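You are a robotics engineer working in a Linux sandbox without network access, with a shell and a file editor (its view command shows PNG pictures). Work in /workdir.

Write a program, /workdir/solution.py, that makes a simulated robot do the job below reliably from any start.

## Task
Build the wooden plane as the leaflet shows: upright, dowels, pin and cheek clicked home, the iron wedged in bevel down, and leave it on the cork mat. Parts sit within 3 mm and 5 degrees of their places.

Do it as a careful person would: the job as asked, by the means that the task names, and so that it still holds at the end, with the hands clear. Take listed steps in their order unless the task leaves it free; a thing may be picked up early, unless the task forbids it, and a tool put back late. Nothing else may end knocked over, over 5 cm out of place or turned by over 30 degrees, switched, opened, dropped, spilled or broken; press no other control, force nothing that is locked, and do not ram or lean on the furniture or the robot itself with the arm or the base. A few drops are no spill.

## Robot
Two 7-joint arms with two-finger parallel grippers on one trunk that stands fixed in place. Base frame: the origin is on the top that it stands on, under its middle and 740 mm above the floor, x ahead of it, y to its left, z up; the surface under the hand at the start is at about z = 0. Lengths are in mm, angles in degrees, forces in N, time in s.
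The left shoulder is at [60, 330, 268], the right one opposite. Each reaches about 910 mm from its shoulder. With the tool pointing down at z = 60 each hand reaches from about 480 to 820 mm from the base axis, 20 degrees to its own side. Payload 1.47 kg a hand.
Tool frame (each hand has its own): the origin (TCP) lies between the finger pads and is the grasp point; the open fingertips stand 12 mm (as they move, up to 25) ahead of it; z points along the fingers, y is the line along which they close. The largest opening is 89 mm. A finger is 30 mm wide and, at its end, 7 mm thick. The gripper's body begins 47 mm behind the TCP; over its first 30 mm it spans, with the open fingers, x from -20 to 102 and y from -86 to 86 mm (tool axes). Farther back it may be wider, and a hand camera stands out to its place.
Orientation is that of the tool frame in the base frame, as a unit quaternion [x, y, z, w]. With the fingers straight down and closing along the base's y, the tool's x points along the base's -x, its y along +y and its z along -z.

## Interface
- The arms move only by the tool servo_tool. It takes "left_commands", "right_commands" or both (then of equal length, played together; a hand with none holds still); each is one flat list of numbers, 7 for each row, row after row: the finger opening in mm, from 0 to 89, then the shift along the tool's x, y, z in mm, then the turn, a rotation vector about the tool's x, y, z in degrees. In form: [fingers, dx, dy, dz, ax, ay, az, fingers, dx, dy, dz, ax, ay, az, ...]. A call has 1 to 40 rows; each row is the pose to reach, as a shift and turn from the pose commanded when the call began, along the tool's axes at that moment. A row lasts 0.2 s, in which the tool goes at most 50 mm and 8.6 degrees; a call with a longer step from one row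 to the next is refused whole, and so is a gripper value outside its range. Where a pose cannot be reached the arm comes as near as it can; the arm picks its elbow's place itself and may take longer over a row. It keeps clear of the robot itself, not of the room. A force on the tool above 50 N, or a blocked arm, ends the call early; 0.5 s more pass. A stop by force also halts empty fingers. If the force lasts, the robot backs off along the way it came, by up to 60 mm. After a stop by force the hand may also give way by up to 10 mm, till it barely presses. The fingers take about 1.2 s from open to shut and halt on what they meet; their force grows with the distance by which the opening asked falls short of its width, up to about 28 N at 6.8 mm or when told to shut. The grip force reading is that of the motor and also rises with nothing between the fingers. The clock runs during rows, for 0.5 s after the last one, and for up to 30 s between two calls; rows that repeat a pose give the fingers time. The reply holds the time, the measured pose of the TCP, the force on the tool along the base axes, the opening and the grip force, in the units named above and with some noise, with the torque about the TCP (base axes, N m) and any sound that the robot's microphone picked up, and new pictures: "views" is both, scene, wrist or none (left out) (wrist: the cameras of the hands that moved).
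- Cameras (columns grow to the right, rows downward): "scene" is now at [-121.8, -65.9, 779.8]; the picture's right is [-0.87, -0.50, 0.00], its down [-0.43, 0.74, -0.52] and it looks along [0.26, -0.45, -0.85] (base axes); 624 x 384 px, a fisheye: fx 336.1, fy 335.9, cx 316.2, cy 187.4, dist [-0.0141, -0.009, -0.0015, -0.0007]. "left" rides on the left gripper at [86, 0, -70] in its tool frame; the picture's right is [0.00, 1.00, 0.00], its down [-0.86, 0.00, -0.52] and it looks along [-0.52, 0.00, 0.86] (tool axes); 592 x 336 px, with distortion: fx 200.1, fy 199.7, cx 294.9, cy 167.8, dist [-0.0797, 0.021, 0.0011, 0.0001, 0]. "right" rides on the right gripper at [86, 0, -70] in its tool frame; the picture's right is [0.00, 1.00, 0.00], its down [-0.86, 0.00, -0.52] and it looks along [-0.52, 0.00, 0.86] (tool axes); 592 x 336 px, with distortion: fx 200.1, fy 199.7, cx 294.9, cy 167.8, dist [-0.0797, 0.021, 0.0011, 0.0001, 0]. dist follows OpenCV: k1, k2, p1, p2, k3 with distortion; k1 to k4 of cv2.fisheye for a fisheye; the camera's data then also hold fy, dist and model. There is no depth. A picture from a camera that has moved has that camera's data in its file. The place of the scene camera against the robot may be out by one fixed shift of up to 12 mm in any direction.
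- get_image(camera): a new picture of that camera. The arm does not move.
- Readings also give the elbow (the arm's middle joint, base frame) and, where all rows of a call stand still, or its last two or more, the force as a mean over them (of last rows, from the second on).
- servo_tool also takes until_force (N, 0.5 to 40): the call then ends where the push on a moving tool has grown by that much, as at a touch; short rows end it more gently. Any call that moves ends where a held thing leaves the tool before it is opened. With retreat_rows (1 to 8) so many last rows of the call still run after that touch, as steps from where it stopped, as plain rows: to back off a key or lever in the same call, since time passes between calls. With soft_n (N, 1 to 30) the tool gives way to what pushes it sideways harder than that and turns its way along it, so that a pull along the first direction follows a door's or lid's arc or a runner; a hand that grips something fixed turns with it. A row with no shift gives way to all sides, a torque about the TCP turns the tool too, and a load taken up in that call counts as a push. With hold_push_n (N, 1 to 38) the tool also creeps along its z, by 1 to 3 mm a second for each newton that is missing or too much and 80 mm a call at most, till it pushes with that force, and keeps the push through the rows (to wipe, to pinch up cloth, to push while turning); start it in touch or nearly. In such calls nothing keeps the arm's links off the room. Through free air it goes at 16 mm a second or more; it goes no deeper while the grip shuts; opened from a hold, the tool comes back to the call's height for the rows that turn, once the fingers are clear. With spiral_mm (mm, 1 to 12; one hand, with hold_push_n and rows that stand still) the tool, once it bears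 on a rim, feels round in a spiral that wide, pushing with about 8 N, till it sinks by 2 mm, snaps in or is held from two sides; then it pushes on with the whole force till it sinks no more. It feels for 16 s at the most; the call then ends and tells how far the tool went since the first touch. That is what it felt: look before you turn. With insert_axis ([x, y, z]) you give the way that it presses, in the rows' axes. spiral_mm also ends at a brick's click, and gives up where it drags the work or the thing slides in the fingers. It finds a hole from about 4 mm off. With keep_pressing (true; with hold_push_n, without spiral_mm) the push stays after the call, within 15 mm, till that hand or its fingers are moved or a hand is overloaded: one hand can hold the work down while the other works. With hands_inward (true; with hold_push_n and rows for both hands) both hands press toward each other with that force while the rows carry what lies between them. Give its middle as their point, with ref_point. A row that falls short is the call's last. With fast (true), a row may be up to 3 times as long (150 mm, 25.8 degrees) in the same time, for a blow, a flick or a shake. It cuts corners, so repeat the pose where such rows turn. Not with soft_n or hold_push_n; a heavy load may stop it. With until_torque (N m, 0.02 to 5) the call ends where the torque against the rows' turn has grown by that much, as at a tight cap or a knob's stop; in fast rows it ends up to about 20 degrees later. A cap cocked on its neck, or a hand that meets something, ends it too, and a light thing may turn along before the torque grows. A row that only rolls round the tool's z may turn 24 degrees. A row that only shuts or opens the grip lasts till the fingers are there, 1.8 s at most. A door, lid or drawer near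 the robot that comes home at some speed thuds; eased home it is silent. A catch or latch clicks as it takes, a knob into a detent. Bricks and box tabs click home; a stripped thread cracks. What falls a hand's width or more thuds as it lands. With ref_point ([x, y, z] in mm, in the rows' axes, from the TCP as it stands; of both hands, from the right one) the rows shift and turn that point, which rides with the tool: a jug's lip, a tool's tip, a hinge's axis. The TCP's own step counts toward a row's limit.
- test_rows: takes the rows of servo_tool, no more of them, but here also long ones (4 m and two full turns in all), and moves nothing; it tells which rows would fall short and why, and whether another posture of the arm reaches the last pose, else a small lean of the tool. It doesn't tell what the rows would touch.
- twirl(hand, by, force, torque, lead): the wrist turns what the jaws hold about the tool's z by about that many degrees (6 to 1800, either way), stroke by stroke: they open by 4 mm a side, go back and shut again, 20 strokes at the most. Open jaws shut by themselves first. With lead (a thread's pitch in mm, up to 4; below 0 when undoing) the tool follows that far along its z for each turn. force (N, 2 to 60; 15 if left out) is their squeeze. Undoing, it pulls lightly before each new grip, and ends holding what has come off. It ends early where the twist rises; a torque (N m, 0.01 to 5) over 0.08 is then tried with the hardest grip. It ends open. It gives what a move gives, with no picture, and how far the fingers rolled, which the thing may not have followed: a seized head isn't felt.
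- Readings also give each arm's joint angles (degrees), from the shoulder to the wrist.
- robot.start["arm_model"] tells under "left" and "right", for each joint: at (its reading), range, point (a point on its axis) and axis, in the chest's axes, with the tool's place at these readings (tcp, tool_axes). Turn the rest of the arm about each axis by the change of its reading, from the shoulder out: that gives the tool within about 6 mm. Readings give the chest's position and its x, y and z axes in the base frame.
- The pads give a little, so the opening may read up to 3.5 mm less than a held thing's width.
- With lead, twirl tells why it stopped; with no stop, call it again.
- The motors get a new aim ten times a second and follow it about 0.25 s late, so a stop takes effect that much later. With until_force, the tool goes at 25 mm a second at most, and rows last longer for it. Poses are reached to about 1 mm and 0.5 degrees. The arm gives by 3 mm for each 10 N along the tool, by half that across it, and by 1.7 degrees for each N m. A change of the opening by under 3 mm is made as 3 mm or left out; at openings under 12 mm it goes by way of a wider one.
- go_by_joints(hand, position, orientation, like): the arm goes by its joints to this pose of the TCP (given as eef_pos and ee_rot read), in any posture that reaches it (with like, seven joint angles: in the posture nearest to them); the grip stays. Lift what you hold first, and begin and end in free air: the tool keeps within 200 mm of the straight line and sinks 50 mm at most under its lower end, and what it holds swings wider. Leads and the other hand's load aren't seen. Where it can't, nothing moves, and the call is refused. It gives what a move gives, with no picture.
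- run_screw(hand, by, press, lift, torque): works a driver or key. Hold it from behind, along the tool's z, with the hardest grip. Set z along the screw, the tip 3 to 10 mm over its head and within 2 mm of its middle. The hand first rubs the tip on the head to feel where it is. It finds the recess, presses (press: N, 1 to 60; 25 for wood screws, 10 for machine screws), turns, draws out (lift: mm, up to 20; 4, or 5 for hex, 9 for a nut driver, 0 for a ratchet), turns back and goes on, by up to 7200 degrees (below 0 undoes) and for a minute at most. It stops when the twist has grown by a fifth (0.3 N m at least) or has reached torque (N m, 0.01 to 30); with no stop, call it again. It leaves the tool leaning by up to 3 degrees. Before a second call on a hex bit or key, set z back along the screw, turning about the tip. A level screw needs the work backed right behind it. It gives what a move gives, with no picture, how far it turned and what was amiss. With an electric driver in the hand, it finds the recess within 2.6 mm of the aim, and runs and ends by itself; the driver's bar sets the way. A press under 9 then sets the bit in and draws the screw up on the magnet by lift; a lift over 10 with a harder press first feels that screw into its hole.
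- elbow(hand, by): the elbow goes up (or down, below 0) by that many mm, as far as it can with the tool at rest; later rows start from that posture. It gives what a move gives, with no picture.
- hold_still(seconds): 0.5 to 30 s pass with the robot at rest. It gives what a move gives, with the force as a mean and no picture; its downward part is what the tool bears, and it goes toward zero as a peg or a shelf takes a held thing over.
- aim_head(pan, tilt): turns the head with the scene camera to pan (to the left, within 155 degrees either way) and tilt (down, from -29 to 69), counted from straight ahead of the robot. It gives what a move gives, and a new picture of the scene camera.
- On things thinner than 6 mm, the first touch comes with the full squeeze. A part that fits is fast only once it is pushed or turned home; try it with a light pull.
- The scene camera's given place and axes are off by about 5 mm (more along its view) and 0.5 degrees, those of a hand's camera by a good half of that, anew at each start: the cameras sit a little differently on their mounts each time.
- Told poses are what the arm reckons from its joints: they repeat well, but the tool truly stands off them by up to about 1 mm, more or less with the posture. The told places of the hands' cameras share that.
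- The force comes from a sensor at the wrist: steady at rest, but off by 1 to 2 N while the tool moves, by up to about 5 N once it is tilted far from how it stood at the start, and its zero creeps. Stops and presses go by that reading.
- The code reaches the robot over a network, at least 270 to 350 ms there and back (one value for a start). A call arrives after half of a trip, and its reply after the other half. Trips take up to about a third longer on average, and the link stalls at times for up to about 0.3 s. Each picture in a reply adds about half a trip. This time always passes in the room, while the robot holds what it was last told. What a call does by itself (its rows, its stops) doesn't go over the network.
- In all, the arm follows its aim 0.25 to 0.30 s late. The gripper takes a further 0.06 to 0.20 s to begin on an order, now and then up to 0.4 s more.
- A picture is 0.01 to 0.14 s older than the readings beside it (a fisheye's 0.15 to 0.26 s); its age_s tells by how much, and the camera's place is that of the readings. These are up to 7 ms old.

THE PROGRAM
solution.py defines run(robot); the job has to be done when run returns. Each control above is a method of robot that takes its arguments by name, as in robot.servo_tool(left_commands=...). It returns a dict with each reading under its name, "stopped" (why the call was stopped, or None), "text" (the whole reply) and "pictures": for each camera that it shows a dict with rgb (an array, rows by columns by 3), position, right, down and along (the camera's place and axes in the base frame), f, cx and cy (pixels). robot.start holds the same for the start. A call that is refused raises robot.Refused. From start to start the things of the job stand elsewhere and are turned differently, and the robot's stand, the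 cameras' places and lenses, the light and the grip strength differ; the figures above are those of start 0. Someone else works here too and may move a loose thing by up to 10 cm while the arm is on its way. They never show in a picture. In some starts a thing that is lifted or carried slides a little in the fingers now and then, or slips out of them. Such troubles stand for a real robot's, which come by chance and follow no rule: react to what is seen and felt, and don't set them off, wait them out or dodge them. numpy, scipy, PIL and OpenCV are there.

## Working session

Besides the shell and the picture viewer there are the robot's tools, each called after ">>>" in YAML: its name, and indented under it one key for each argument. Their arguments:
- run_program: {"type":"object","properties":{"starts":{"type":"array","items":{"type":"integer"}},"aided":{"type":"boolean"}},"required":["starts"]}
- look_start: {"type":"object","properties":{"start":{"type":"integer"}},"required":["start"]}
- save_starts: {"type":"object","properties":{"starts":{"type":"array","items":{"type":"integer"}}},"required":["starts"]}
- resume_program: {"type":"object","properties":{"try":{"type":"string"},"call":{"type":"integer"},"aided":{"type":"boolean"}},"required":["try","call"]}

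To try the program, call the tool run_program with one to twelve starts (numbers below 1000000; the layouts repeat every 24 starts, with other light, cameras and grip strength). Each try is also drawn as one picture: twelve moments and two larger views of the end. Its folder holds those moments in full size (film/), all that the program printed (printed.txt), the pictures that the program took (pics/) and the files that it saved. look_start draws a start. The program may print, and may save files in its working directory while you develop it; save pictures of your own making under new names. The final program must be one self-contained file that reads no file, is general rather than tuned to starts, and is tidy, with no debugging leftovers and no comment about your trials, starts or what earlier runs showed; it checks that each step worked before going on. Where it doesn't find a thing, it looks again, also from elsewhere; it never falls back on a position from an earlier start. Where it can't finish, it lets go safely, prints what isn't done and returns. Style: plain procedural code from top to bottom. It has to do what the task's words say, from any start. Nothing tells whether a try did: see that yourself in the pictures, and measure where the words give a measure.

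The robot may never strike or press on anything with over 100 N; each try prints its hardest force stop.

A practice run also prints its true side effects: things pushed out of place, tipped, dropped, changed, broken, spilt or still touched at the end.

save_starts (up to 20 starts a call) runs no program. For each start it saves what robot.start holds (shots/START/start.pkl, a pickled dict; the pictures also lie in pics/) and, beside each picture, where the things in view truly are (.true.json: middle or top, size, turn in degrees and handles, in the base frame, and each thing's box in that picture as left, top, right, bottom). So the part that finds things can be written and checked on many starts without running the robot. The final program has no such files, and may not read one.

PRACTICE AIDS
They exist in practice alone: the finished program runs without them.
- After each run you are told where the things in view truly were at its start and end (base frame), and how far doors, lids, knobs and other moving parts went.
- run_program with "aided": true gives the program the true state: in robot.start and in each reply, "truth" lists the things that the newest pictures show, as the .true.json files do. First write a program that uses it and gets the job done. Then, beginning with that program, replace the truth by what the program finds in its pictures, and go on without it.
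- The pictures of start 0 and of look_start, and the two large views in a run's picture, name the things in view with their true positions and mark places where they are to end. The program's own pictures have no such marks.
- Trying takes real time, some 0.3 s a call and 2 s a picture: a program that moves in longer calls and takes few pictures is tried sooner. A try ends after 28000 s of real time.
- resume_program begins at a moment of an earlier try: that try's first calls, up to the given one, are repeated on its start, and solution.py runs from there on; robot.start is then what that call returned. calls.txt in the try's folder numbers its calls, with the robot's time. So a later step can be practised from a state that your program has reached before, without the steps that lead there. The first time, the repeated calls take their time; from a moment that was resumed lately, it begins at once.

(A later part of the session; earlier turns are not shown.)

```bash
cd /workdir; cat > stat.py <<'E'
import json,glob,pickle,collections
T=collections.defaultdict(list)
for s in range(24):
    seen={}
    for c in ['scene','right','left']:
        try: d=json.load(open(f'shots/{s}/pics/000_{c}.true.json'))
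        except: continue
        for t in d['things']:
            seen[(t['name'],tuple(t.get('centre',t.get('top'))))]=t
    for (n,p),t in seen.items():
        if n=='plane dowel': continue
        T[n].append((s,p,t['yaw'],t['size'],t.get('tilt'),t.get('foot_top_z')))
for n,l in T.items():
    print(n)
    for x in l: print('  ',*x)
for s in range(24):
    d=pickle.load(open(f'shots/{s}/start.pkl','rb'))
    print(s,d['left_eef_pos'],d['right_eef_pos'],d['head pan, tilt'],d['pictures']['scene']['position'],d['chest position'],d['pictures']['left']['f'],d['pictures']['right']['f'])
E
mv stat.py lay.py; python3 lay.py
```

```text
cork mat
   0 (165.0, -330.0, 4.0) -90.0 [246.0, 256.0] None None
   1 (165.0, -330.0, 4.0) -90.0 [246.0, 256.0] None None
   2 (165.0, -330.0, 4.0) -90.0 [246.0, 256.0] None None
   3 (165.0, -330.0, 4.0) -90.0 [246.0, 256.0] None None
   4 (165.0, -330.0, 4.0) -90.0 [246.0, 256.0] None None
   5 (165.0, -330.0, 4.0) -90.0 [246.0, 256.0] None None
   6 (165.0, -330.0, 4.0) -90.0 [246.0, 256.0] None None
   7 (165.0, -330.0, 4.0) -90.0 [246.0, 256.0] None None
   8 (165.0, -330.0, 4.0) -90.0 [246.0, 256.0] None None
   9 (165.0, -330.0, 4.0) -90.0 [246.0, 256.0] None None
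   10 (165.0, -330.0, 4.0) -90.0 [246.0, 256.0] None None
   11 (165.0, -330.0, 4.0) -90.0 [246.0, 256.0] None None
   12 (165.0, -330.0, 4.0) -90.0 [246.0, 256.0] None None
   13 (165.0, -330.0, 4.0) -90.0 [246.0, 256.0] None None
   14 (165.0, -330.0, 4.0) -90.0 [246.0, 256.0] None None
   15 (165.0, -330.0, 4.0) -90.0 [246.0, 256.0] None None
   16 (165.0, -330.0, 4.0) -90.0 [246.0, 256.0] None None
   17 (165.0, -330.0, 4.0) -90.0 [246.0, 256.0] None None
   18 (165.0, -330.0, 4.0) -90.0 [246.0, 256.0] None None
   19 (165.0, -330.0, 4.0) -90.0 [246.0, 256.0] None None
   20 (165.0, -330.0, 4.0) -90.0 [246.0, 256.0] None None
   21 (165.0, -330.0, 4.0) -90.0 [246.0, 256.0] None None
   22 (165.0, -330.0, 4.0) -90.0 [246.0, 256.0] None None
   23 (165.0, -330.0, 4.0) -90.0 [246.0, 256.0] None None
cherry plane cheek
   0 (193.0, -329.0, 9.0) -100.0 [190.0, 52.0, 9.0] 0 [4.0, 13.0]
   1 (222.0, -339.0, 9.0) -90.0 [190.0, 52.0, 9.0] 0 [4.0, 13.0]
   2 (210.0, -329.0, 9.0) -94.0 [190.0, 52.0, 9.0] 0 [4.0, 13.0]
   3 (184.0, -338.0, 9.0) -82.0 [190.0, 52.0, 9.0] 0 [4.0, 13.0]
   4 (223.0, -336.0, 9.0) -91.0 [190.0, 52.0, 9.0] 0 [4.0, 13.0]
   5 (186.0, -332.0, 9.0) -89.0 [190.0, 52.0, 9.0] 0 [4.0, 13.0]
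   6 (208.0, -334.0, 9.0) -92.0 [190.0, 52.0, 9.0] 0 [4.0, 13.0]
   7 (224.0, -335.0, 9.0) -79.0 [190.0, 52.0, 9.0] 0 [4.0, 13.0]
   8 (193.0, -333.0, 9.0) -82.0 [190.0, 52.0, 9.0] 0 [4.0, 13.0]
   9 (168.0, -338.0, 9.0) -98.0 [190.0, 52.0, 9.0] 0 [4.0, 13.0]
   10 (182.0, -325.0, 9.0) -104.0 [190.0, 52.0, 9.0] 0 [4.0, 13.0]
   11 (186.0, -331.0, 9.0) -88.0 [190.0, 52.0, 9.0] 0 [4.0, 13.0]
   12 (200.0, -341.0, 9.0) -84.0 [190.0, 52.0, 9.0] 0 [4.0, 13.0]
   13 (201.0, -338.0, 9.0) -90.0 [190.0, 52.0, 9.0] 0 [4.0, 13.0]
   14 (187.0, -329.0, 9.0) -98.0 [190.0, 52.0, 9.0] 0 [4.0, 13.0]
   15 (216.0, -337.0, 9.0) -91.0 [190.0, 52.0, 9.0] 0 [4.0, 13.0]
   16 (213.0, -336.0, 9.0) -95.0 [190.0, 52.0, 9.0] 0 [4.0, 13.0]
   17 (176.0, -333.0, 9.0) -91.0 [190.0, 52.0, 9.0] 0 [4.0, 13.0]
   18 (217.0, -320.0, 9.0) -86.0 [190.0, 52.0, 9.0] 0 [4.0, 13.0]
   19 (204.0, -331.0, 9.0) -103.0 [190.0, 52.0, 9.0] 0 [4.0, 13.0]
   20 (223.0, -337.0, 9.0) -90.0 [190.0, 52.0, 9.0] 0 [4.0, 13.0]
   21 (178.0, -329.0, 9.0) -92.0 [190.0, 52.0, 9.0] 0 [4.0, 13.0]
   22 (187.0, -323.0, 9.0) -98.0 [190.0, 52.0, 9.0] 0 [4.0, 13.0]
   23 (206.0, -334.0, 9.0) -70.0 [190.0, 52.0, 9.0] 0 [4.0, 13.0]
heel block
   0 (172.0, -112.0, 20.0) -115.0 [115.0, 52.0, 40.0] 0 [0.0, 40.0]
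   1 (200.0, -125.0, 20.0) -85.0 [115.0, 52.0, 40.0] 0 [0.0, 40.0]
   2 (191.0, -115.0, 20.0) -82.0 [115.0, 52.0, 40.0] 0 [0.0, 40.0]
   3 (149.0, -89.0, 20.0) -97.0 [115.0, 52.0, 40.0] 0 [0.0, 40.0]
   4 (142.0, -94.0, 20.0) -83.0 [115.0, 52.0, 40.0] 0 [0.0, 40.0]
   5 (151.0, -114.0, 20.0) -91.0 [115.0, 52.0, 40.0] 0 [0.0, 40.0]
   6 (161.0, -96.0, 20.0) -88.0 [115.0, 52.0, 40.0] 0 [0.0, 40.0]
   7 (175.0, -120.0, 20.0) -105.0 [115.0, 52.0, 40.0] 0 [0.0, 40.0]
   8 (184.0, -85.0, 20.0) -95.0 [115.0, 52.0, 40.0] 0 [0.0, 40.0]
   9 (171.0, -124.0, 20.0) -88.0 [115.0, 52.0, 40.0] 0 [0.0, 40.0]
   10 (180.0, -80.0, 20.0) -77.0 [115.0, 52.0, 40.0] 0 [0.0, 40.0]
   11 (166.0, -93.0, 20.0) -108.0 [115.0, 52.0, 40.0] 0 [0.0, 40.0]
   12 (159.0, -123.0, 20.0) -84.0 [115.0, 52.0, 40.0] 0 [0.0, 40.0]
   13 (191.0, -128.0, 20.0) -91.0 [115.0, 52.0, 40.0] 0 [0.0, 40.0]
   14 (166.0, -74.0, 20.0) -69.0 [115.0, 52.0, 40.0] 0 [0.0, 40.0]
   15 (156.0, -82.0, 20.0) -100.0 [115.0, 52.0, 40.0] 0 [0.0, 40.0]
   16 (172.0, -92.0, 20.0) -78.0 [115.0, 52.0, 40.0] 0 [0.0, 40.0]
   17 (151.0, -97.0, 20.0) -85.0 [115.0, 52.0, 40.0] 0 [0.0, 40.0]
   18 (145.0, -77.0, 20.0) -97.0 [115.0, 52.0, 40.0] 0 [0.0, 40.0]
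   19 (175.0, -110.0, 20.0) -68.0 [115.0, 52.0, 40.0] 0 [0.0, 40.0]
   20 (142.0, -88.0, 20.0) -80.0 [115.0, 52.0, 40.0] 0 [0.0, 40.0]
   21 (197.0, -131.0, 20.0) -91.0 [115.0, 52.0, 40.0] 0 [0.0, 40.0]
   22 (150.0, -118.0, 20.0) -75.0 [115.0, 52.0, 40.0] 0 [0.0, 40.0]
   23 (174.0, -80.0, 20.0) -57.0 [115.0, 52.0, 40.0] 0 [0.0, 40.0]
toe block
   0 (80.0, -119.0, 20.0) -89.0 [67.0, 52.0, 40.0] 0 [0.0, 40.0]
   1 (5.0, -156.0, 20.0) -73.0 [67.0, 52.0, 40.0] 0 [0.0, 40.0]
   2 (53.0, -147.0, 20.0) -92.0 [67.0, 52.0, 40.0] 0 [0.0, 40.0]
   3 (37.0, -136.0, 20.0) -85.0 [67.0, 52.0, 40.0] 0 [0.0, 40.0]
   4 (56.0, -136.0, 20.0) -64.0 [67.0, 52.0, 40.0] 0 [0.0, 40.0]
   5 (45.0, -136.0, 20.0) -76.0 [67.0, 52.0, 40.0] 0 [0.0, 40.0]
   6 (14.0, -115.0, 20.0) -85.0 [67.0, 52.0, 40.0] 0 [0.0, 40.0]
   7 (63.0, -88.0, 20.0) -94.0 [67.0, 52.0, 40.0] 0 [0.0, 40.0]
   8 (108.0, -130.0, 20.0) -85.0 [67.0, 52.0, 40.0] 0 [0.0, 40.0]
   9 (45.0, -143.0, 20.0) -98.0 [67.0, 52.0, 40.0] 0 [0.0, 40.0]
   10 (28.0, -119.0, 20.0) -86.0 [67.0, 52.0, 40.0] 0 [0.0, 40.0]
   11 (74.0, -80.0, 20.0) -77.0 [67.0, 52.0, 40.0] 0 [0.0, 40.0]
   12 (1.0, -148.0, 20.0) -110.0 [67.0, 52.0, 40.0] 0 [0.0, 40.0]
   13 (88.0, -105.0, 20.0) -75.0 [67.0, 52.0, 40.0] 0 [0.0, 40.0]
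   14 (31.0, -143.0, 20.0) -113.0 [67.0, 52.0, 40.0] 0 [0.0, 40.0]
   15 (48.0, -126.0, 20.0) -64.0 [67.0, 52.0, 40.0] 0 [0.0, 40.0]
   16 (39.0, -109.0, 20.0) -115.0 [67.0, 52.0, 40.0] 0 [0.0, 40.0]
   17 (50.0, -145.0, 20.0) -71.0 [67.0, 52.0, 40.0] 0 [0.0, 40.0]
   18 (4.0, -153.0, 20.0) -106.0 [67.0, 52.0, 40.0] 0 [0.0, 40.0]
   19 (57.0, -132.0, 20.0) -83.0 [67.0, 52.0, 40.0] 0 [0.0, 40.0]
   20 (46.0, -113.0, 20.0) -73.0 [67.0, 52.0, 40.0] 0 [0.0, 40.0]
   21 (70.0, -97.0, 20.0) -102.0 [67.0, 52.0, 40.0] 0 [0.0, 40.0]
   22 (20.0, -103.0, 20.0) -91.0 [67.0, 52.0, 40.0] 0 [0.0, 40.0]
   23 (5.0, -154.0, 20.0) -85.0 [67.0, 52.0, 40.0] 0 [0.0, 40.0]
thick plane iron
   0 (243.0, -558.0, 18.0) -104.0 [124.0, 38.0, 4.0] 0 [16.0, 20.0]
   1 (313.0, -581.0, 18.0) -104.0 [124.0, 38.0, 4.0] 0 [16.0, 20.0]
   2 (255.0, -586.0, 18.0) -90.0 [124.0, 38.0, 4.0] 0 [16.0, 20.0]
   3 (263.0, -568.0, 18.0) -116.0 [124.0, 38.0, 4.0] 0 [16.0, 20.0]
   4 (246.0, -566.0, 18.0) -72.0 [124.0, 38.0, 4.0] 0 [16.0, 20.0]
   5 (239.0, -528.0, 18.0) -76.0 [124.0, 38.0, 4.0] 0 [16.0, 20.0]
   6 (263.0, -583.0, 18.0) -99.0 [124.0, 38.0, 4.0] 0 [16.0, 20.0]
   7 (277.0, -597.0, 18.0) -109.0 [124.0, 38.0, 4.0] 0 [16.0, 20.0]
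   8 (286.0, -522.0, 18.0) -90.0 [124.0, 38.0, 4.0] 0 [16.0, 20.0]
   9 (234.0, -553.0, 18.0) -94.0 [124.0, 38.0, 4.0] 0 [16.0, 20.0]
   10 (331.0, -570.0, 18.0) -104.0 [124.0, 38.0, 4.0] 0 [16.0, 20.0]
   11 (261.0, -550.0, 18.0) -87.0 [124.0, 38.0, 4.0] 0 [16.0, 20.0]
   12 (225.0, -541.0, 18.0) -73.0 [124.0, 38.0, 4.0] 0 [16.0, 20.0]
   13 (277.0, -573.0, 18.0) -111.0 [124.0, 38.0, 4.0] 0 [16.0, 20.0]
   14 (219.0, -569.0, 18.0) -86.0 [124.0, 38.0, 4.0] 0 [16.0, 20.0]
   15 (233.0, -602.0, 18.0) -119.0 [124.0, 38.0, 4.0] 0 [16.0, 20.0]
   17 (254.0, -583.0, 18.0) -86.0 [124.0, 38.0, 4.0] 0 [16.0, 20.0]
   18 (266.0, -576.0, 18.0) -67.0 [124.0, 38.0, 4.0] 0 [16.0, 20.0]
   19 (267.0, -596.0, 18.0) -93.0 [124.0, 38.0, 4.0] 0 [16.0, 20.0]
   20 (240.0, -545.0, 18.0) -69.0 [124.0, 38.0, 4.0] 0 [16.0, 20.0]
   21 (254.0, -536.0, 18.0) -66.0 [124.0, 38.0, 4.0] 0 [16.0, 20.0]
   22 (231.0, -547.0, 18.0) -92.0 [124.0, 38.0, 4.0] 0 [16.0, 20.0]
   23 (278.0, -521.0, 18.0) -78.0 [124.0, 38.0, 4.0] 0 [16.0, 20.0]
plane wedge
   0 (175.0, -542.0, 21.0) -104.0 [90.0, 38.0, 19.0] 5 [8.0, 35.0]
   1 (245.0, -564.0, 21.0) -104.0 [90.0, 38.0, 19.0] 5 [8.0, 35.0]
   2 (185.0, -586.0, 21.0) -90.0 [90.0, 38.0, 19.0] 5 [8.0, 35.0]
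   3 (200.0, -537.0, 21.0) -116.0 [90.0, 38.0, 19.0] 5 [8.0, 35.0]
   5 (171.0, -545.0, 21.0) -76.0 [90.0, 38.0, 19.0] 5 [8.0, 35.0]
   6 (194.0, -572.0, 21.0) -99.0 [90.0, 38.0, 19.0] 5 [8.0, 35.0]
   7 (211.0, -575.0, 21.0) -109.0 [90.0, 38.0, 19.0] 5 [8.0, 35.0]
   8 (216.0, -522.0, 21.0) -90.0 [90.0, 38.0, 19.0] 5 [8.0, 35.0]
   9 (164.0, -548.0, 21.0) -94.0 [90.0, 38.0, 19.0] 5 [8.0, 35.0]
   10 (263.0, -554.0, 21.0) -104.0 [90.0, 38.0, 19.0] 5 [8.0, 35.0]
   11 (191.0, -554.0, 21.0) -87.0 [90.0, 38.0, 19.0] 5 [8.0, 35.0]
   12 (159.0, -562.0, 21.0) -73.0 [90.0, 38.0, 19.0] 5 [8.0, 35.0]
   13 (212.0, -548.0, 21.0) -111.0 [90.0, 38.0, 19.0] 5 [8.0, 35.0]
   14 (149.0, -574.0, 21.0) -86.0 [90.0, 38.0, 19.0] 5 [8.0, 35.0]
   15 (171.0, -568.0, 21.0) -119.0 [90.0, 38.0, 19.0] 5 [8.0, 35.0]
   17 (184.0, -587.0, 21.0) -86.0 [90.0, 38.0, 19.0] 5 [8.0, 35.0]
   18 (202.0, -604.0, 21.0) -67.0 [90.0, 38.0, 19.0] 5 [8.0, 35.0]
   19 (197.0, -593.0, 21.0) -93.0 [90.0, 38.0, 19.0] 5 [8.0, 35.0]
   20 (175.0, -570.0, 21.0) -69.0 [90.0, 38.0, 19.0] 5 [8.0, 35.0]
   21 (190.0, -565.0, 21.0) -66.0 [90.0, 38.0, 19.0] 5 [8.0, 35.0]
   23 (209.0, -536.0, 21.0) -78.0 [90.0, 38.0, 19.0] 5 [8.0, 35.0]
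brass cross pin
   0 (280.0, -110.0, 36.0) -89.0 [10.0, 10.0, 55.0] 0 [8.0, 63.0]
   1 (278.0, -99.0, 36.0) -86.0 [10.0, 10.0, 55.0] 0 [8.0, 63.0]
   2 (279.0, -93.0, 36.0) -97.0 [10.0, 10.0, 55.0] 0 [8.0, 63.0]
   3 (313.0, -77.0, 36.0) -104.0 [10.0, 10.0, 55.0] 0 [8.0, 63.0]
   4 (316.0, -112.0, 36.0) -67.0 [10.0, 10.0, 55.0] 0 [8.0, 63.0]
   5 (228.0, -48.0, 36.0) -83.0 [10.0, 10.0, 55.0] 0 [8.0, 63.0]
   7 (269.0, -111.0, 36.0) -92.0 [10.0, 10.0, 55.0] 0 [8.0, 63.0]
   8 (275.0, -118.0, 36.0) -97.0 [10.0, 10.0, 55.0] 0 [8.0, 63.0]
   9 (285.0, -106.0, 36.0) -105.0 [10.0, 10.0, 55.0] 0 [8.0, 63.0]
   10 (285.0, -108.0, 36.0) -88.0 [10.0, 10.0, 55.0] 0 [8.0, 63.0]
   11 (301.0, -113.0, 36.0) -94.0 [10.0, 10.0, 55.0] 0 [8.0, 63.0]
   12 (237.0, -106.0, 36.0) -93.0 [10.0, 10.0, 55.0] 0 [8.0, 63.0]
   13 (270.0, -91.0, 36.0) -84.0 [10.0, 10.0, 55.0] 0 [8.0, 63.0]
   14 (273.0, -104.0, 36.0) -73.0 [10.0, 10.0, 55.0] 0 [8.0, 63.0]
   15 (255.0, -69.0, 36.0) -90.0 [10.0, 10.0, 55.0] 0 [8.0, 63.0]
   17 (286.0, -73.0, 36.0) -94.0 [10.0, 10.0, 55.0] 0 [8.0, 63.0]
   18 (246.0, -107.0, 36.0) -83.0 [10.0, 10.0, 55.0] 0 [8.0, 63.0]
   19 (272.0, -102.0, 36.0) -88.0 [10.0, 10.0, 55.0] 0 [8.0, 63.0]
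   20 (228.0, -59.0, 36.0) -81.0 [10.0, 10.0, 55.0] 0 [8.0, 63.0]
   21 (270.0, -103.0, 36.0) -86.0 [10.0, 10.0, 55.0] 0 [8.0, 63.0]
   22 (258.0, -112.0, 36.0) -90.0 [10.0, 10.0, 55.0] 0 [8.0, 63.0]
   23 (265.0, -96.0, 36.0) -90.0 [10.0, 10.0, 55.0] 0 [8.0, 63.0]
walnut plane cheek
   0 (22.0, -527.0, 5.0) -72.0 [190.0, 52.0, 9.0] 0 [0.0, 9.0]
   1 (113.0, -615.0, 5.0) -87.0 [190.0, 52.0, 9.0] 0 [0.0, 9.0]
   2 (73.0, -600.0, 5.0) -80.0 [190.0, 52.0, 9.0] 0 [0.0, 9.0]
   3 (62.0, -617.0, 5.0) -71.0 [190.0, 52.0, 9.0] 0 [0.0, 9.0]
   4 (0.0, -573.0, 5.0) -94.0 [190.0, 52.0, 9.0] 0 [0.0, 9.0]
   5 (35.0, -552.0, 5.0) -66.0 [190.0, 52.0, 9.0] 0 [0.0, 9.0]
   6 (33.0, -604.0, 5.0) -91.0 [190.0, 52.0, 9.0] 0 [0.0, 9.0]
   7 (54.0, -595.0, 5.0) -99.0 [190.0, 52.0, 9.0] 0 [0.0, 9.0]
   8 (98.0, -580.0, 5.0) -83.0 [190.0, 52.0, 9.0] 0 [0.0, 9.0]
   9 (24.0, -581.0, 5.0) -75.0 [190.0, 52.0, 9.0] 0 [0.0, 9.0]
   10 (8.0, -569.0, 5.0) -78.0 [190.0, 52.0, 9.0] 0 [0.0, 9.0]
   11 (57.0, -589.0, 5.0) -71.0 [190.0, 52.0, 9.0] 0 [0.0, 9.0]
   12 (21.0, -584.0, 5.0) -76.0 [190.0, 52.0, 9.0] 0 [0.0, 9.0]
   13 (4.0, -565.0, 5.0) -102.0 [190.0, 52.0, 9.0] 0 [0.0, 9.0]
   14 (38.0, -569.0, 5.0) -100.0 [190.0, 52.0, 9.0] 0 [0.0, 9.0]
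   15 (-9.0, -564.0, 5.0) -86.0 [190.0, 52.0, 9.0] 0 [0.0, 9.0]
   16 (8.0, -561.0, 5.0) -79.0 [190.0, 52.0, 9.0] 0 [0.0, 9.0]
   17 (95.0, -604.0, 5.0) -90.0 [190.0, 52.0, 9.0] 0 [0.0, 9.0]
   18 (64.0, -616.0, 5.0) -72.0 [190.0, 52.0, 9.0] 0 [0.0, 9.0]
   19 (90.0, -577.0, 5.0) -83.0 [190.0, 52.0, 9.0] 0 [0.0, 9.0]
   20 (6.0, -558.0, 5.0) -103.0 [190.0, 52.0, 9.0] 0 [0.0, 9.0]
   21 (10.0, -573.0, 5.0) -98.0 [190.0, 52.0, 9.0] 0 [0.0, 9.0]
   22 (41.0, -612.0, 5.0) -85.0 [190.0, 52.0, 9.0] 0 [0.0, 9.0]
   23 (88.0, -603.0, 5.0) -82.0 [190.0, 52.0, 9.0] 0 [0.0, 9.0]
dowel block
   0 (280.0, -110.0, 12.0) -89.0 [164.0, 44.0, 24.0] 0 [0.0, 24.0]
   1 (278.0, -99.0, 12.0) -86.0 [164.0, 44.0, 24.0] 0 [0.0, 24.0]
   2 (279.0, -93.0, 12.0) -97.0 [164.0, 44.0, 24.0] 0 [0.0, 24.0]
   3 (313.0, -77.0, 12.0) -104.0 [164.0, 44.0, 24.0] 0 [0.0, 24.0]
   4 (316.0, -112.0, 12.0) -67.0 [164.0, 44.0, 24.0] 0 [0.0, 24.0]
   5 (228.0, -48.0, 12.0) -83.0 [164.0, 44.0, 24.0] 0 [0.0, 24.0]
   6 (246.0, -102.0, 12.0) -77.0 [164.0, 44.0, 24.0] 0 [0.0, 24.0]
   7 (269.0, -111.0, 12.0) -92.0 [164.0, 44.0, 24.0] 0 [0.0, 24.0]
   8 (275.0, -118.0, 12.0) -97.0 [164.0, 44.0, 24.0] 0 [0.0, 24.0]
   9 (285.0, -106.0, 12.0) -105.0 [164.0, 44.0, 24.0] 0 [0.0, 24.0]
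   10 (285.0, -108.0, 12.0) -88.0 [164.0, 44.0, 24.0] 0 [0.0, 24.0]
   11 (301.0, -113.0, 12.0) -94.0 [164.0, 44.0, 24.0] 0 [0.0, 24.0]
   12 (237.0, -106.0, 12.0) -93.0 [164.0, 44.0, 24.0] 0 [0.0, 24.0]
   13 (270.0, -91.0, 12.0) -84.0 [164.0, 44.0, 24.0] 0 [0.0, 24.0]
   14 (273.0, -104.0, 12.0) -73.0 [164.0, 44.0, 24.0] 0 [0.0, 24.0]
   15 (255.0, -69.0, 12.0) -90.0 [164.0, 44.0, 24.0] 0 [0.0, 24.0]
   16 (265.0, -83.0, 12.0) -87.0 [164.0, 44.0, 24.0] 0 [0.0, 24.0]
   17 (286.0, -73.0, 12.0) -94.0 [164.0, 44.0, 24.0] 0 [0.0, 24.0]
   18 (246.0, -107.0, 12.0) -83.0 [164.0, 44.0, 24.0] 0 [0.0, 24.0]
   19 (272.0, -102.0, 12.0) -88.0 [164.0, 44.0, 24.0] 0 [0.0, 24.0]
   20 (228.0, -59.0, 12.0) -81.0 [164.0, 44.0, 24.0] 0 [0.0, 24.0]
   21 (270.0, -103.0, 12.0) -86.0 [164.0, 44.0, 24.0] 0 [0.0, 24.0]
   22 (258.0, -112.0, 12.0) -90.0 [164.0, 44.0, 24.0] 0 [0.0, 24.0]
   23 (265.0, -96.0, 12.0) -90.0 [164.0, 44.0, 24.0] 0 [0.0, 24.0]
ribbed rest
   0 (209.0, -550.0, 8.0) -104.0 [90.0, 140.0, 16.0] 0 [0.0, 16.0]
   1 (279.0, -573.0, 8.0) -104.0 [90.0, 140.0, 16.0] 0 [0.0, 16.0]
   2 (220.0, -586.0, 8.0) -90.0 [90.0, 140.0, 16.0] 0 [0.0, 16.0]
   3 (232.0, -552.0, 8.0) -116.0 [90.0, 140.0, 16.0] 0 [0.0, 16.0]
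   4 (213.0, -577.0, 8.0) -72.0 [90.0, 140.0, 16.0] 0 [0.0, 16.0]
   5 (205.0, -537.0, 8.0) -76.0 [90.0, 140.0, 16.0] 0 [0.0, 16.0]
   6 (229.0, -578.0, 8.0) -99.0 [90.0, 140.0, 16.0] 0 [0.0, 16.0]
   7 (244.0, -586.0, 8.0) -109.0 [90.0, 140.0, 16.0] 0 [0.0, 16.0]
   8 (251.0, -522.0, 8.0) -90.0 [90.0, 140.0, 16.0] 0 [0.0, 16.0]
   9 (199.0, -550.0, 8.0) -94.0 [90.0, 140.0, 16.0] 0 [0.0, 16.0]
   10 (297.0, -562.0, 8.0) -104.0 [90.0, 140.0, 16.0] 0 [0.0, 16.0]
   11 (226.0, -552.0, 8.0) -87.0 [90.0, 140.0, 16.0] 0 [0.0, 16.0]
   12 (192.0, -551.0, 8.0) -73.0 [90.0, 140.0, 16.0] 0 [0.0, 16.0]
   13 (245.0, -561.0, 8.0) -111.0 [90.0, 140.0, 16.0] 0 [0.0, 16.0]
   14 (184.0, -571.0, 8.0) -86.0 [90.0, 140.0, 16.0] 0 [0.0, 16.0]
   15 (202.0, -585.0, 8.0) -119.0 [90.0, 140.0, 16.0] 0 [0.0, 16.0]
   17 (219.0, -585.0, 8.0) -86.0 [90.0, 140.0, 16.0] 0 [0.0, 16.0]
   18 (234.0, -590.0, 8.0) -67.0 [90.0, 140.0, 16.0] 0 [0.0, 16.0]
   19 (232.0, -595.0, 8.0) -93.0 [90.0, 140.0, 16.0] 0 [0.0, 16.0]
   20 (208.0, -557.0, 8.0) -69.0 [90.0, 140.0, 16.0] 0 [0.0, 16.0]
   21 (222.0, -551.0, 8.0) -66.0 [90.0, 140.0, 16.0] 0 [0.0, 16.0]
   22 (196.0, -546.0, 8.0) -92.0 [90.0, 140.0, 16.0] 0 [0.0, 16.0]
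   23 (243.0, -529.0, 8.0) -78.0 [90.0, 140.0, 16.0] 0 [0.0, 16.0]
raised panel
   0 (225.0, 108.0, 9.0) -90.0 [58.0, 140.0, 18.0] 0 [0.0, 18.0]
   1 (225.0, 108.0, 9.0) -90.0 [58.0, 140.0, 18.0] 0 [0.0, 18.0]
   2 (225.0, 108.0, 9.0) -90.0 [58.0, 140.0, 18.0] 0 [0.0, 18.0]
   3 (225.0, 108.0, 9.0) -90.0 [58.0, 140.0, 18.0] 0 [0.0, 18.0]
   3 (225.0, 200.0, 9.0) -90.0 [58.0, 140.0, 18.0] 0 [0.0, 18.0]
   4 (225.0, 108.0, 9.0) -90.0 [58.0, 140.0, 18.0] 0 [0.0, 18.0]
   5 (225.0, 108.0, 9.0) -90.0 [58.0, 140.0, 18.0] 0 [0.0, 18.0]
   5 (225.0, 200.0, 9.0) -90.0 [58.0, 140.0, 18.0] 0 [0.0, 18.0]
   6 (225.0, 108.0, 9.0) -90.0 [58.0, 140.0, 18.0] 0 [0.0, 18.0]
   6 (225.0, 200.0, 9.0) -90.0 [58.0, 140.0, 18.0] 0 [0.0, 18.0]
   7 (225.0, 108.0, 9.0) -90.0 [58.0, 140.0, 18.0] 0 [0.0, 18.0]
   8 (225.0, 108.0, 9.0) -90.0 [58.0, 140.0, 18.0] 0 [0.0, 18.0]
   9 (225.0, 108.0, 9.0) -90.0 [58.0, 140.0, 18.0] 0 [0.0, 18.0]
   10 (225.0, 108.0, 9.0) -90.0 [58.0, 140.0, 18.0] 0 [0.0, 18.0]
   11 (225.0, 108.0, 9.0) -90.0 [58.0, 140.0, 18.0] 0 [0.0, 18.0]
   12 (225.0, 108.0, 9.0) -90.0 [58.0, 140.0, 18.0] 0 [0.0, 18.0]
   13 (225.0, 108.0, 9.0) -90.0 [58.0, 140.0, 18.0] 0 [0.0, 18.0]
   14 (225.0, 108.0, 9.0) -90.0 [58.0, 140.0, 18.0] 0 [0.0, 18.0]
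   15 (225.0, 108.0, 9.0) -90.0 [58.0, 140.0, 18.0] 0 [0.0, 18.0]
   16 (225.0, 108.0, 9.0) -90.0 [58.0, 140.0, 18.0] 0 [0.0, 18.0]
   16 (225.0, 200.0, 9.0) -90.0 [58.0, 140.0, 18.0] 0 [0.0, 18.0]
   17 (225.0, 108.0, 9.0) -90.0 [58.0, 140.0, 18.0] 0 [0.0, 18.0]
   18 (225.0, 108.0, 9.0) -90.0 [58.0, 140.0, 18.0] 0 [0.0, 18.0]
   19 (225.0, 108.0, 9.0) -90.0 [58.0, 140.0, 18.0] 0 [0.0, 18.0]
   20 (225.0, 108.0, 9.0) -90.0 [58.0, 140.0, 18.0] 0 [0.0, 18.0]
   20 (225.0, 200.0, 9.0) -90.0 [58.0, 140.0, 18.0] 0 [0.0, 18.0]
   21 (225.0, 108.0, 9.0) -90.0 [58.0, 140.0, 18.0] 0 [0.0, 18.0]
   22 (225.0, 108.0, 9.0) -90.0 [58.0, 140.0, 18.0] 0 [0.0, 18.0]
   23 (225.0, 108.0, 9.0) -90.0 [58.0, 140.0, 18.0] 0 [0.0, 18.0]
wooden plane leaflet
   0 (440.0, -332.0, 133.0) -97.0 [420.0, 193.0, 265.0] 0 [0.0, 265.0]
   1 (455.0, -259.0, 133.0) -100.0 [420.0, 193.0, 265.0] 0 [0.0, 265.0]
   2 (508.0, -321.0, 133.0) -94.0 [420.0, 193.0, 265.0] 0 [0.0, 265.0]
   4 (454.0, -451.0, 133.0) -77.0 [420.0, 193.0, 265.0] 0 [0.0, 265.0]
   6 (438.0, -376.0, 133.0) -96.0 [420.0, 193.0, 265.0] 0 [0.0, 265.0]
   7 (451.0, -280.0, 133.0) -83.0 [420.0, 193.0, 265.0] 0 [0.0, 265.0]
   8 (496.0, -277.0, 133.0) -86.0 [420.0, 193.0, 265.0] 0 [0.0, 265.0]
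   9 (464.0, -370.0, 133.0) -96.0 [420.0, 193.0, 265.0] 0 [0.0, 265.0]
   10 (465.0, -246.0, 133.0) -98.0 [420.0, 193.0, 265.0] 0 [0.0, 265.0]
   11 (475.0, -302.0, 133.0) -98.0 [420.0, 193.0, 265.0] 0 [0.0, 265.0]
   12 (461.0, -220.0, 133.0) -77.0 [420.0, 193.0, 265.0] 0 [0.0, 265.0]
   13 (475.0, -253.0, 133.0) -90.0 [420.0, 193.0, 265.0] 0 [0.0, 265.0]
   14 (448.0, -228.0, 133.0) -88.0 [420.0, 193.0, 265.0] 0 [0.0, 265.0]
   15 (468.0, -262.0, 133.0) -87.0 [420.0, 193.0, 265.0] 0 [0.0, 265.0]
   16 (444.0, -347.0, 133.0) -85.0 [420.0, 193.0, 265.0] 0 [0.0, 265.0]
   17 (465.0, -400.0, 133.0) -105.0 [420.0, 193.0, 265.0] 0 [0.0, 265.0]
   18 (476.0, -197.0, 133.0) -87.0 [420.0, 193.0, 265.0] 0 [0.0, 265.0]
   19 (456.0, -329.0, 133.0) -101.0 [420.0, 193.0, 265.0] 0 [0.0, 265.0]
   20 (467.0, -374.0, 133.0) -106.0 [420.0, 193.0, 265.0] 0 [0.0, 265.0]
   21 (433.0, -317.0, 133.0) -91.0 [420.0, 193.0, 265.0] 0 [0.0, 265.0]
   22 (451.0, -292.0, 133.0) -96.0 [420.0, 193.0, 265.0] 0 [0.0, 265.0]
   23 (418.0, -220.0, 133.0) -87.0 [420.0, 193.0, 265.0] 0 [0.0, 265.0]
0 [389.5, -43.1, 278.5] [66.0, -623.5, 289.0] [-59.9, 58.7] [-121.8  -65.9  779.8] [-0.1, 0.0, 268.1] 200.1 200.1
1 [385.4, -66.9, 322.9] [65.9, -623.8, 288.3] [-61.7, 67.7] [-130.1  -55.7  768.9] [-0.0, 0.0, 268.0] 200.1 200.1
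2 [462.6, -10.0, 337.0] [65.9, -623.3, 282.2] [-34.7, 65.2] [-105.   -38.1  771.7] [-0.2, 0.0, 268.1] 200.1 200.1
3 [463.0, -7.2, 263.0] [66.1, -623.4, 321.2] [-17.1, 68.8] [-101.2  -18.1  767.7] [0.0, 0.1, 268.0] 200.1 200.1
4 [456.5, -78.3, 278.0] [422.9, -481.4, 239.0] [-45.1, 62.6] [-110.1  -50.2  774.8] [-0.2, -0.0, 268.1] 200.1 200.1
5 [390.0, -36.9, 320.9] [66.0, -623.7, 286.8] [-61.6, 62.9] [-126.5  -61.9  774.5] [-0.1, 0.1, 267.9] 200.1 200.1
6 [461.5, -27.4, 277.8] [431.5, -479.9, 334.5] [-66.5, 66.1] [-133.8  -60.1  770.6] [-0.1, 0.1, 268.1] 200.1 200.1
7 [387.2, -57.7, 295.3] [65.9, -624.4, 278.9] [-37.1, 48.2] [-89.  -53.6 795. ] [-0.0, 0.0, 267.9] 200.1 200.1
8 [459.1, -54.2, 244.1] [66.3, -623.7, 281.1] [-42.8, 62.6] [-108.2  -48.1  774.8] [-0.1, -0.1, 268.2] 200.1 200.1
9 [460.0, -50.4, 241.1] [65.9, -623.7, 268.6] [-32.9, 68.3] [-107.8  -33.8  768.2] [-0.1, 0.2, 268.1] 200.1 200.1
10 [388.2, -55.6, 322.4] [412.8, -485.6, 296.5] [-66.0, 68.8] [-135.   -56.2  767.7] [0.1, -0.0, 268.2] 200.1 200.1
11 [462.3, -21.4, 250.5] [66.7, -623.7, 275.4] [-31.9, 56.5] [-92.8 -41.8 782.8] [0.2, 0.2, 268.1] 200.1 200.1
12 [462.6, -14.8, 306.7] [66.3, -623.5, 284.5] [-26.3, 67.8] [-103.5  -28.   768.8] [0.1, 0.0, 268.0] 200.1 200.1
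13 [455.6, -82.7, 278.7] [66.4, -623.8, 344.2] [-71.5, 68.2] [-140.1  -59.3  768.3] [-0.1, 0.1, 267.9] 200.1 200.1
14 [387.1, -55.6, 290.9] [66.2, -623.5, 324.9] [-36.4, 63.7] [-104.4  -41.   773.4] [-0.0, -0.1, 267.9] 200.1 200.1
15 [462.2, -24.1, 306.0] [65.4, -623.5, 288.9] [-25.2, 68.3] [-103.7  -26.5  768.2] [0.0, 0.1, 268.0] 200.1 200.1
16 [461.9, -28.4, 246.5] [441.0, -465.0, 251.3] [-30.8, 48.9] [-84.2 -45.1 793.8] [-0.0, -0.0, 268.0] 200.1 200.1
17 [384.7, -68.2, 338.4] [66.0, -623.4, 296.7] [-64.9, 68.8] [-133.9  -55.7  767.7] [-0.0, 0.1, 268.1] 200.1 200.1
18 [388.0, -50.4, 296.8] [66.0, -623.8, 344.3] [-26.8, 68.8] [-105.   -27.7  767.6] [0.0, -0.0, 268.1] 200.1 200.1
19 [460.7, -42.8, 214.0] [66.4, -623.5, 300.6] [-59.9, 65.0] [-126.2  -58.1  771.9] [-0.0, -0.1, 268.0] 200.1 200.1
20 [389.1, -42.8, 328.0] [66.0, -623.1, 329.5] [-56.4, 49.7] [-111.6  -72.6  792.6] [-0.0, 0.1, 267.9] 200.1 200.1
21 [462.3, -20.0, 266.4] [66.7, -624.0, 291.1] [-52.3, 53.2] [-109.1  -66.   787.5] [-0.1, 0.1, 268.0] 200.1 200.1
22 [528.6, -15.0, 277.6] [392.6, -506.4, 308.7] [-39.8, 56.1] [-98.8 -51.  783.4] [-0.1, 0.0, 267.9] 200.1 200.1
23 [391.3, -21.9, 239.0] [65.7, -623.7, 246.2] [-41.5, 63.1] [-107.5  -46.4  774.2] [0.0, -0.0, 267.9] 200.1 200.1
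```

```bash
cd /workdir; mkdir -p dev; cat > dev/lib0.py <<'E'
import numpy as np, cv2, pickle
from scipy.spatial.transform import Rotation as Rot

def pose_of(r, hand):
    return np.array(r[hand+'_eef_pos'],float), Rot.from_quat(r[hand+'_ee_rot'])

def down(yaw=0, pitch=0, roll=0):
    return Rot.from_euler('z',yaw,degrees=True)*Rot.from_euler('y',-pitch,degrees=True)*Rot.from_euler('x',roll,degrees=True)*Rot.from_quat([0,1,0,0])

class S: pass
def rows_to(r, hand, p, R, grip, step=40, turn=7):
    p0,R0=pose_of(r,hand)
    d=R0.inv().apply(np.array(p,float)-p0); v=(R0.inv()*R).as_rotvec(degrees=True)
    n=int(max(1,np.ceil(np.linalg.norm(d)/step),np.ceil(np.linalg.norm(v)/turn)))
    return [[grip,*(d*k/n),*(v*k/n)] for k in range(1,n+1)]
def go(robot, hand, p, R, grip=89, views='none', **kw):
    rows=rows_to(S.r,hand,p,R,grip)
    while len(rows)>39:
        S.r=robot.servo_tool(**{hand+'_commands':[float(x) for w in rows[:30] for x in w]})
        rows=rows_to(S.r,hand,p,R,grip)
    rows.append(rows[-1])
    S.r=robot.servo_tool(**{hand+'_commands':[float(x) for w in rows for x in w]},views=views,**kw)
    print(hand,np.round(p),'->',S.r[hand+'_eef_pos'],S.r[hand+'_joint angles'],S.r['stopped'], 'err',np.round((pose_of(S.r,hand)[1].inv()*R).magnitude()*57.3,1))
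    return S.r
E
cat dev/lib0.py - > solution.py <<'E'
def run(robot):
    S.r=robot.start
    print(dir(robot))
    r=go(robot,'right',[66,-623,330],down(0),views='both')
    print(r['text'])
    print(r.keys())
    go(robot,'left',[300,-60,330],down(0),views='wrist')
    go(robot,'left',[300,-200,300],down(0,15),views='wrist')
    go(robot,'left',[330,-200,200],down(-7,25),grip=89,views='wrist')
    go(robot,'left',[315,-330,200],down(-7,25),views='wrist')
    go(robot,'left',[305,-440,200],down(-7,25),views='wrist')
    go(robot,'left',[290,-440,110],down(-7,25),views='wrist')
    go(robot,'left',[305,-330,110],down(-7,25),views='wrist')
    go(robot,'left',[320,-230,120],down(-7,25),views='both')
    r=robot.test_rows(left_commands=[89,0,0,-100,0,0,0,89,600,0,-100,0,0,0])
    print(r)
E
```

```text
(no output)
```

>>> run_program:
  starts: [0]
  aided: true

```text
start 0: the program ran to its end; ended at 14 s after 10 calls; force stops 0; side effects: none; picture: runs/004_start0/film.png
truly, at the start (base frame, mm): cork mat top [165.0, -330.0, 4.0], turned -90.0 degrees; cherry plane cheek middle [193.0, -329.0, 9.0], turned -100.0 degrees; heel block middle [172.0, -112.0, 20.0], turned -115.0 degrees; toe block middle [80.0, -119.0, 20.0], turned -89.0 degrees; thick plane iron middle [243.0, -558.0, 18.0], turned -104.0 degrees; plane wedge middle [175.0, -542.0, 21.0], turned -104.0 degrees; plane dowel middle [280.0, -42.0, 36.0], turned -89.0 degrees; plane dowel middle [280.0, -76.0, 36.0], turned -89.0 degrees; plane dowel middle [281.0, -144.0, 36.0], turned -89.0 degrees; plane dowel middle [281.0, -178.0, 36.0], turned -89.0 degrees; brass cross pin middle [280.0, -110.0, 36.0], turned -89.0 degrees; walnut plane cheek middle [22.0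, -527.0, 5.0], turned -72.0 degrees; dowel block middle [280.0, -110.0, 12.0], turned -89.0 degrees; ribbed rest middle [209.0, -550.0, 8.0], turned -104.0 degrees; raised panel middle [225.0, 108.0, 9.0], turned -90.0 degrees; wooden plane leaflet middle [440.0, -332.0, 133.0], turned -97.0 degrees
truly, at the end (base frame, mm): cork mat top [165.0, -330.0, 4.0], turned -90.0 degrees; cherry plane cheek middle [193.0, -329.0, 9.0], turned -100.0 degrees; heel block middle [172.0, -112.0, 20.0], turned -115.0 degrees; toe block middle [80.0, -119.0, 20.0], turned -89.0 degrees; thick plane iron middle [243.0, -558.0, 18.0], turned -104.0 degrees; plane wedge middle [175.0, -542.0, 21.0], turned -104.0 degrees; plane dowel middle [280.0, -42.0, 36.0], turned -89.0 degrees; plane dowel middle [280.0, -76.0, 36.0], turned -89.0 degrees; plane dowel middle [281.0, -144.0, 36.0], turned -89.0 degrees; plane dowel middle [281.0, -178.0, 36.0], turned -89.0 degrees; brass cross pin middle [280.0, -110.0, 36.0], turned -89.0 degrees; walnut plane cheek middle [22.0, -527.0, 5.0], turned -72.0 degrees; wooden plane leaflet middle [440.0, -332.0, 133.0], turned -97.0 degrees; dowel block middle [280.0, -110.0, 12.0], turned -89.0 degrees; ribbed rest middle [209.0, -550.0, 8.0], turned -104.0 degrees; raised panel middle [225.0, 108.0, 9.0], turned -90.0 degrees
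 -4.0] degrees about the base axes)', 'left hand would fall short': 'row 1, 2 (row 1: the arm would meet the other arm; short by 100.0 mm and 0.0 degrees; no clear posture reaches the last pose from here; it does with the tool turned by [-8.0, 12.0, -4.0] degrees about the base axes)', 'truth': [{'name': 'cork mat', 'top': [165.0, -330.0, 4.0], 'size': [246.0, 256.0], 'yaw': -90.0}, {'name': 'cherry plane cheek', 'centre': [193.0, -329.0, 9.0], 'size': [190.0, 52.0, 9.0], 'yaw': -100.0, 'tilt': 0, 'foot_top_z': [4.0, 13.0]}, {'name': 'heel block', 'centre': [172.0, -112.0, 20.0], 'size': [115.0, 52.0, 40.0], 'yaw': -115.0, 'tilt': 0, 'foot_top_z': [0.0, 40.0]}, {'name': 'toe block', 'centre': [80.0, -119.0, 20.0], 'size': [67.0, 52.0, 40.0], 'yaw': -89.0, 'tilt': 0, 'foot_top_z': [0.0, 40.0]}, {'name': 'thick plane iron', 'centre': [243.0, -558.0, 18.0], 'size': [124.0, 38.0, 4.0], 'yaw': -104.0, 'tilt': 0, 'foot_top_z': [16.0, 20.0]}, {'name': 'plane wedge', 'centre': [175.0, -542.0, 21.0], 'size': [90.0, 38.0, 19.0], 'yaw': -104.0, 'tilt': 5, 'foot_top_z': [8.0, 35.0]}, {'name': 'plane dowel', 'centre': [280.0, -42.0, 36.0], 'size': [8.0, 8.0, 55.0], 'yaw': -89.0, 'tilt': 0, 'foot_top_z': [8.0, 63.0]}, {'name': 'plane dowel', 'centre': [280.0, -76.0, 36.0], 'size': [8.0, 8.0, 55.0], 'yaw': -89.0, 'tilt': 0, 'foot_top_z': [8.0, 63.0]}, {'name': 'plane dowel', 'centre': [281.0, -144.0, 36.0], 'size': [8.0, 8.0, 55.0], 'yaw': -89.0, 'tilt': 0, 'foot_top_z': [8.0, 63.0]}, {'name': 'plane dowel', 'centre': [281.0, -178.0, 36.0], 'size': [8.0, 8.0, 55.0], 'yaw': -89.0, 'tilt': 0, 'foot_top_z': [8.0, 63.0]}, {'name': 'brass cross pin', 'centre': [280.0, -110.0, 36.0], 'size': [10.0, 10.0, 55.0], 'yaw': -89.0, 'tilt': 0, 'foot_top_z': [8.0, 63.0]}, {'name': 'walnut plane cheek',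 'centre': [22.0, -527.0, 5.0], 'size': [190.0, 52.0, 9.0], 'yaw': -72.0, 'tilt': 0, 'foot_top_z': [0.0, 9.0]}, {'name': 'wooden plane leaflet', 'centre': [440.0, -332.0, 133.0], 'size': [420.0, 193.0, 265.0], 'yaw': -97.0, 'tilt': 0, 'foot_top_z': [0.0, 265.0]}, {'name': 'dowel block', 'centre': [280.0, -110.0, 12.0], 'size': [164.0, 44.0, 24.0], 'yaw': -89.0, 'tilt': 0, 'foot_top_z': [0.0, 24.0]}, {'name': 'ribbed rest', 'centre': [209.0, -550.0, 8.0], 'size': [90.0, 140.0, 16.0], 'yaw': -104.0, 'tilt': 0, 'foot_top_z': [0.0, 16.0]}, {'name': 'raised panel', 'centre': [225.0, 108.0, 9.0], 'size': [58.0, 140.0, 18.0], 'yaw': -90.0, 'tilt': 0, 'foot_top_z': [0.0, 18.0]}], 'pictures': {}}
```

```bash
cd /workdir/runs/004_start0; cut -c1-1500 printed.txt; cat calls.txt; ls pics film
```

```text
['Refused', '__class__', '__delattr__', '__dict__', '__dir__', '__doc__', '__eq__', '__firstlineno__', '__format__', '__ge__', '__getattr__', '__getattribute__', '__getstate__', '__gt__', '__hash__', '__init__', '__init_subclass__', '__le__', '__lt__', '__module__', '__ne__', '__new__', '__reduce__', '__reduce_ex__', '__repr__', '__setattr__', '__sizeof__', '__static_attributes__', '__str__', '__subclasshook__', '__weakref__', '_answer', '_n', 'start']
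right [  66 -623  330] -> [66.2, -623.1, 329.7] [-83.0, -36.5, -4.1, 132.3, -2.4, 84.1, 93.9] None err 0.0
time: 1.3
left_eef_pos: [389.5, -43.1, 278.4]
left_ee_rot: [0.001, 1.0, -0.001, 0.001]
left_wrist_force: [-0.1, -0.1, 0.0]
left_wrist_torque: [0.02, -0.01, 0.0]
left_width: 88.8
left_grip_force: 0.1
left_joint angles: [43.2, 3.8, 5.5, 104.2, -0.4, 71.9, -131.2]
left_elbow: [109.0, 277.2, 556.9]
right_eef_pos: [66.2, -623.1, 329.7]
right_ee_rot: [0.0, 1.0, 0.0, 0.0]
right_wrist_force: [0.1, 0.2, -0.1]
right_wrist_torque: [-0.03, 0.01, 0.0]
right_width: 88.8
right_grip_force: 0.1
right_joint angles: [-83.0, -36.5, -4.1, 132.3, -2.4, 84.1, 93.9]
right_elbow: [39.9, -199.0, 535.0]
right joints allow a turn about the tool's z of: [130.0, -350.0]
chest position: [-0.1, 0.0, 268.1]
chest axes: [[1.0, 0.0, 0.0], [0.0, 1.0, 0.0], [0.0, 0.0, 1.0]]
head pan, tilt: [-59.9, 58.7]
dict_keys(['stopped', 'text', 'time', 'left_eef_pos', 'left_ee_rot', 'left_wrist_force', 'left_wrist_torque', 'left_width', 'left_grip_force', 'left_joint angles', 'left_elbow', 'right_eef_pos', 'right_ee_rot', 'right_wrist_force', 'right_wrist_torque', 'right_width', 'right_grip_force', 'right_joint angles', 'right_elbow', "right joints allow a turn about the tool's z of", 'chest position', 'chest axes', 'head pan, tilt', 'truth', 'pictures'])
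left [300 -60 330] -> [299.6, -59.9, 330.4] [47.3, -4.5, 10.6, 105.1, 0.8, 79.2, -122.3] None err 0.2
left [ 300 -200  300] -> [300.8, -200.4, 298.6] [56.7, 17.2, 17.2, 86.2, -19.9, 74.0, -101.9] None err 0.4
left [ 330 -200  200] -> [329.8, -200.0, 200.2] [56.5, 18.1, 14.9, 103.7, -34.8, 52.1, -96.5] None err 0.3
left [ 315 -330  200] -> [317.6, -303.9, 199.7] [65.9, 38.0, 13.2, 73.4, -35.4, 64.4, -97.2] None err 0.4
left [ 305 -440  200] -> [317.8, -303.7, 200.1] [65.9, 37.9, 13.2, 73.6, -35.5, 64.2, -97.2] None err 0.4
left [ 290 -440  110] -> [317.1, -306.3, 199.3] [66.2, 38.5, 13.2, 72.6, -35.5, 64.5, -97.1] None err 0.4
left [ 305 -330  110] -> [316.0, -309.4, 188.5] [66.4, 39.6, 13.0, 72.7, -35.9, 63.6, -96.4] None err 0.5
left [ 320 -230  120] -> [316.7, -274.1, 157.1] [63.4, 33.7, 13.0, 87.1, -37.2, 55.2, -93.2] None err 0.4
{'stopped': None, 'text': 'left hand would fall short: row 1, 2 (row 1: the arm would meet the other arm; short by 100.0 mm and 0.0 degrees; no clear posture reaches the last pose from here; it does with the tool turned by [-8.0, 12.0, -4.0] degrees about the base axes)', 'left hand would fall short': 'row 1, 2 (row 1: the arm would meet the other arm; short by 100.0 mm and 0.0 degrees; no clear posture reaches the last pose from here; it does with the tool turned by [-8.0, 12.0, -4.0] degrees about the base axes)', 'truth': [{'name': 'cork mat', 'top': [165.0, -330.0, 4.0], 'size': [246.0, 256.0], 'yaw': -90.0}, {'name': 'cherry plane cheek', 'centre': [193.0, -329.0, 9.0], 'size': [190.0, 52.0, 9.0], 'yaw': -100.0, 'tilt': 0, 'foot_top_z': [4.0, 13.0]}, {'name': 'heel block', 'centre': [172.0, -112.0, 20.0], 'size': [115.0, 52.0, 40.0], 'yaw': -115.0, 'tilt': 0, 'foot_top_z': [0.0, 40.0]}, {'name': 'toe block', 'centre': [80.0, -119.0, 20.0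], 'size': [67.0, 52.0, 40.0], 'yaw': -89.0, 'tilt': 0, 'foot_top_z': [0.0, 40.0]}, {'name': 'thick plane iron', 'centre': [243.0, -558.0, 18.0], 'size': [124.0, 38.0, 4.0], 'yaw': -104.0, 'tilt': 0, 'foot_top_z': [16.0, 20.0]}, {'name': 'plane wedge', 'centre': [175.0, -542.0, 21.0], 'size': [90.0, 38.0, 19.0], 'yaw': -104.0, 'tilt': 5, 'foot_top_z': [8.0, 35.0]}, {'name': 'plane dowel', 'centre': [280.0, -42.0, 36.0], 'size': [8.0, 8.0, 55.0], 'yaw': -89.0, 'tilt': 0, 'foot_top_z': [8.0, 63.0]}, {'name': 'plane dowel', 'centre': [280.0,
1 1.3 s servo_tool
2 3.2 s servo_tool
3 5.2 s servo_tool
4 7.1 s servo_tool
5 8.9 s servo_tool
6 10.0 s servo_tool
7 11.2 s servo_tool
8 12.3 s servo_tool
9 13.7 s servo_tool
10 14.3 s test_rows
film:
00_0s.png
01_0s.png
02_1s.png
03_1s.png
04_7s.png
05_7s.png
06_12s.png
07_12s.png
08_14s.png
09_14s.png
10_14s.png
11_14s.png

pics:
000_left.json
000_left.png
000_right.json
000_right.png
000_scene.json
000_scene.png
001_right.json
001_right.png
001_scene.json
001_scene.png
002_left.json
002_left.png
003_left.json
003_left.png
004_left.json
004_left.png
006_left.json
006_left.png
007_left.json
007_left.png
008_left.json
008_left.png
009_left.json
009_left.png
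011_left.json
011_left.png
011_scene.json
011_scene.png
```

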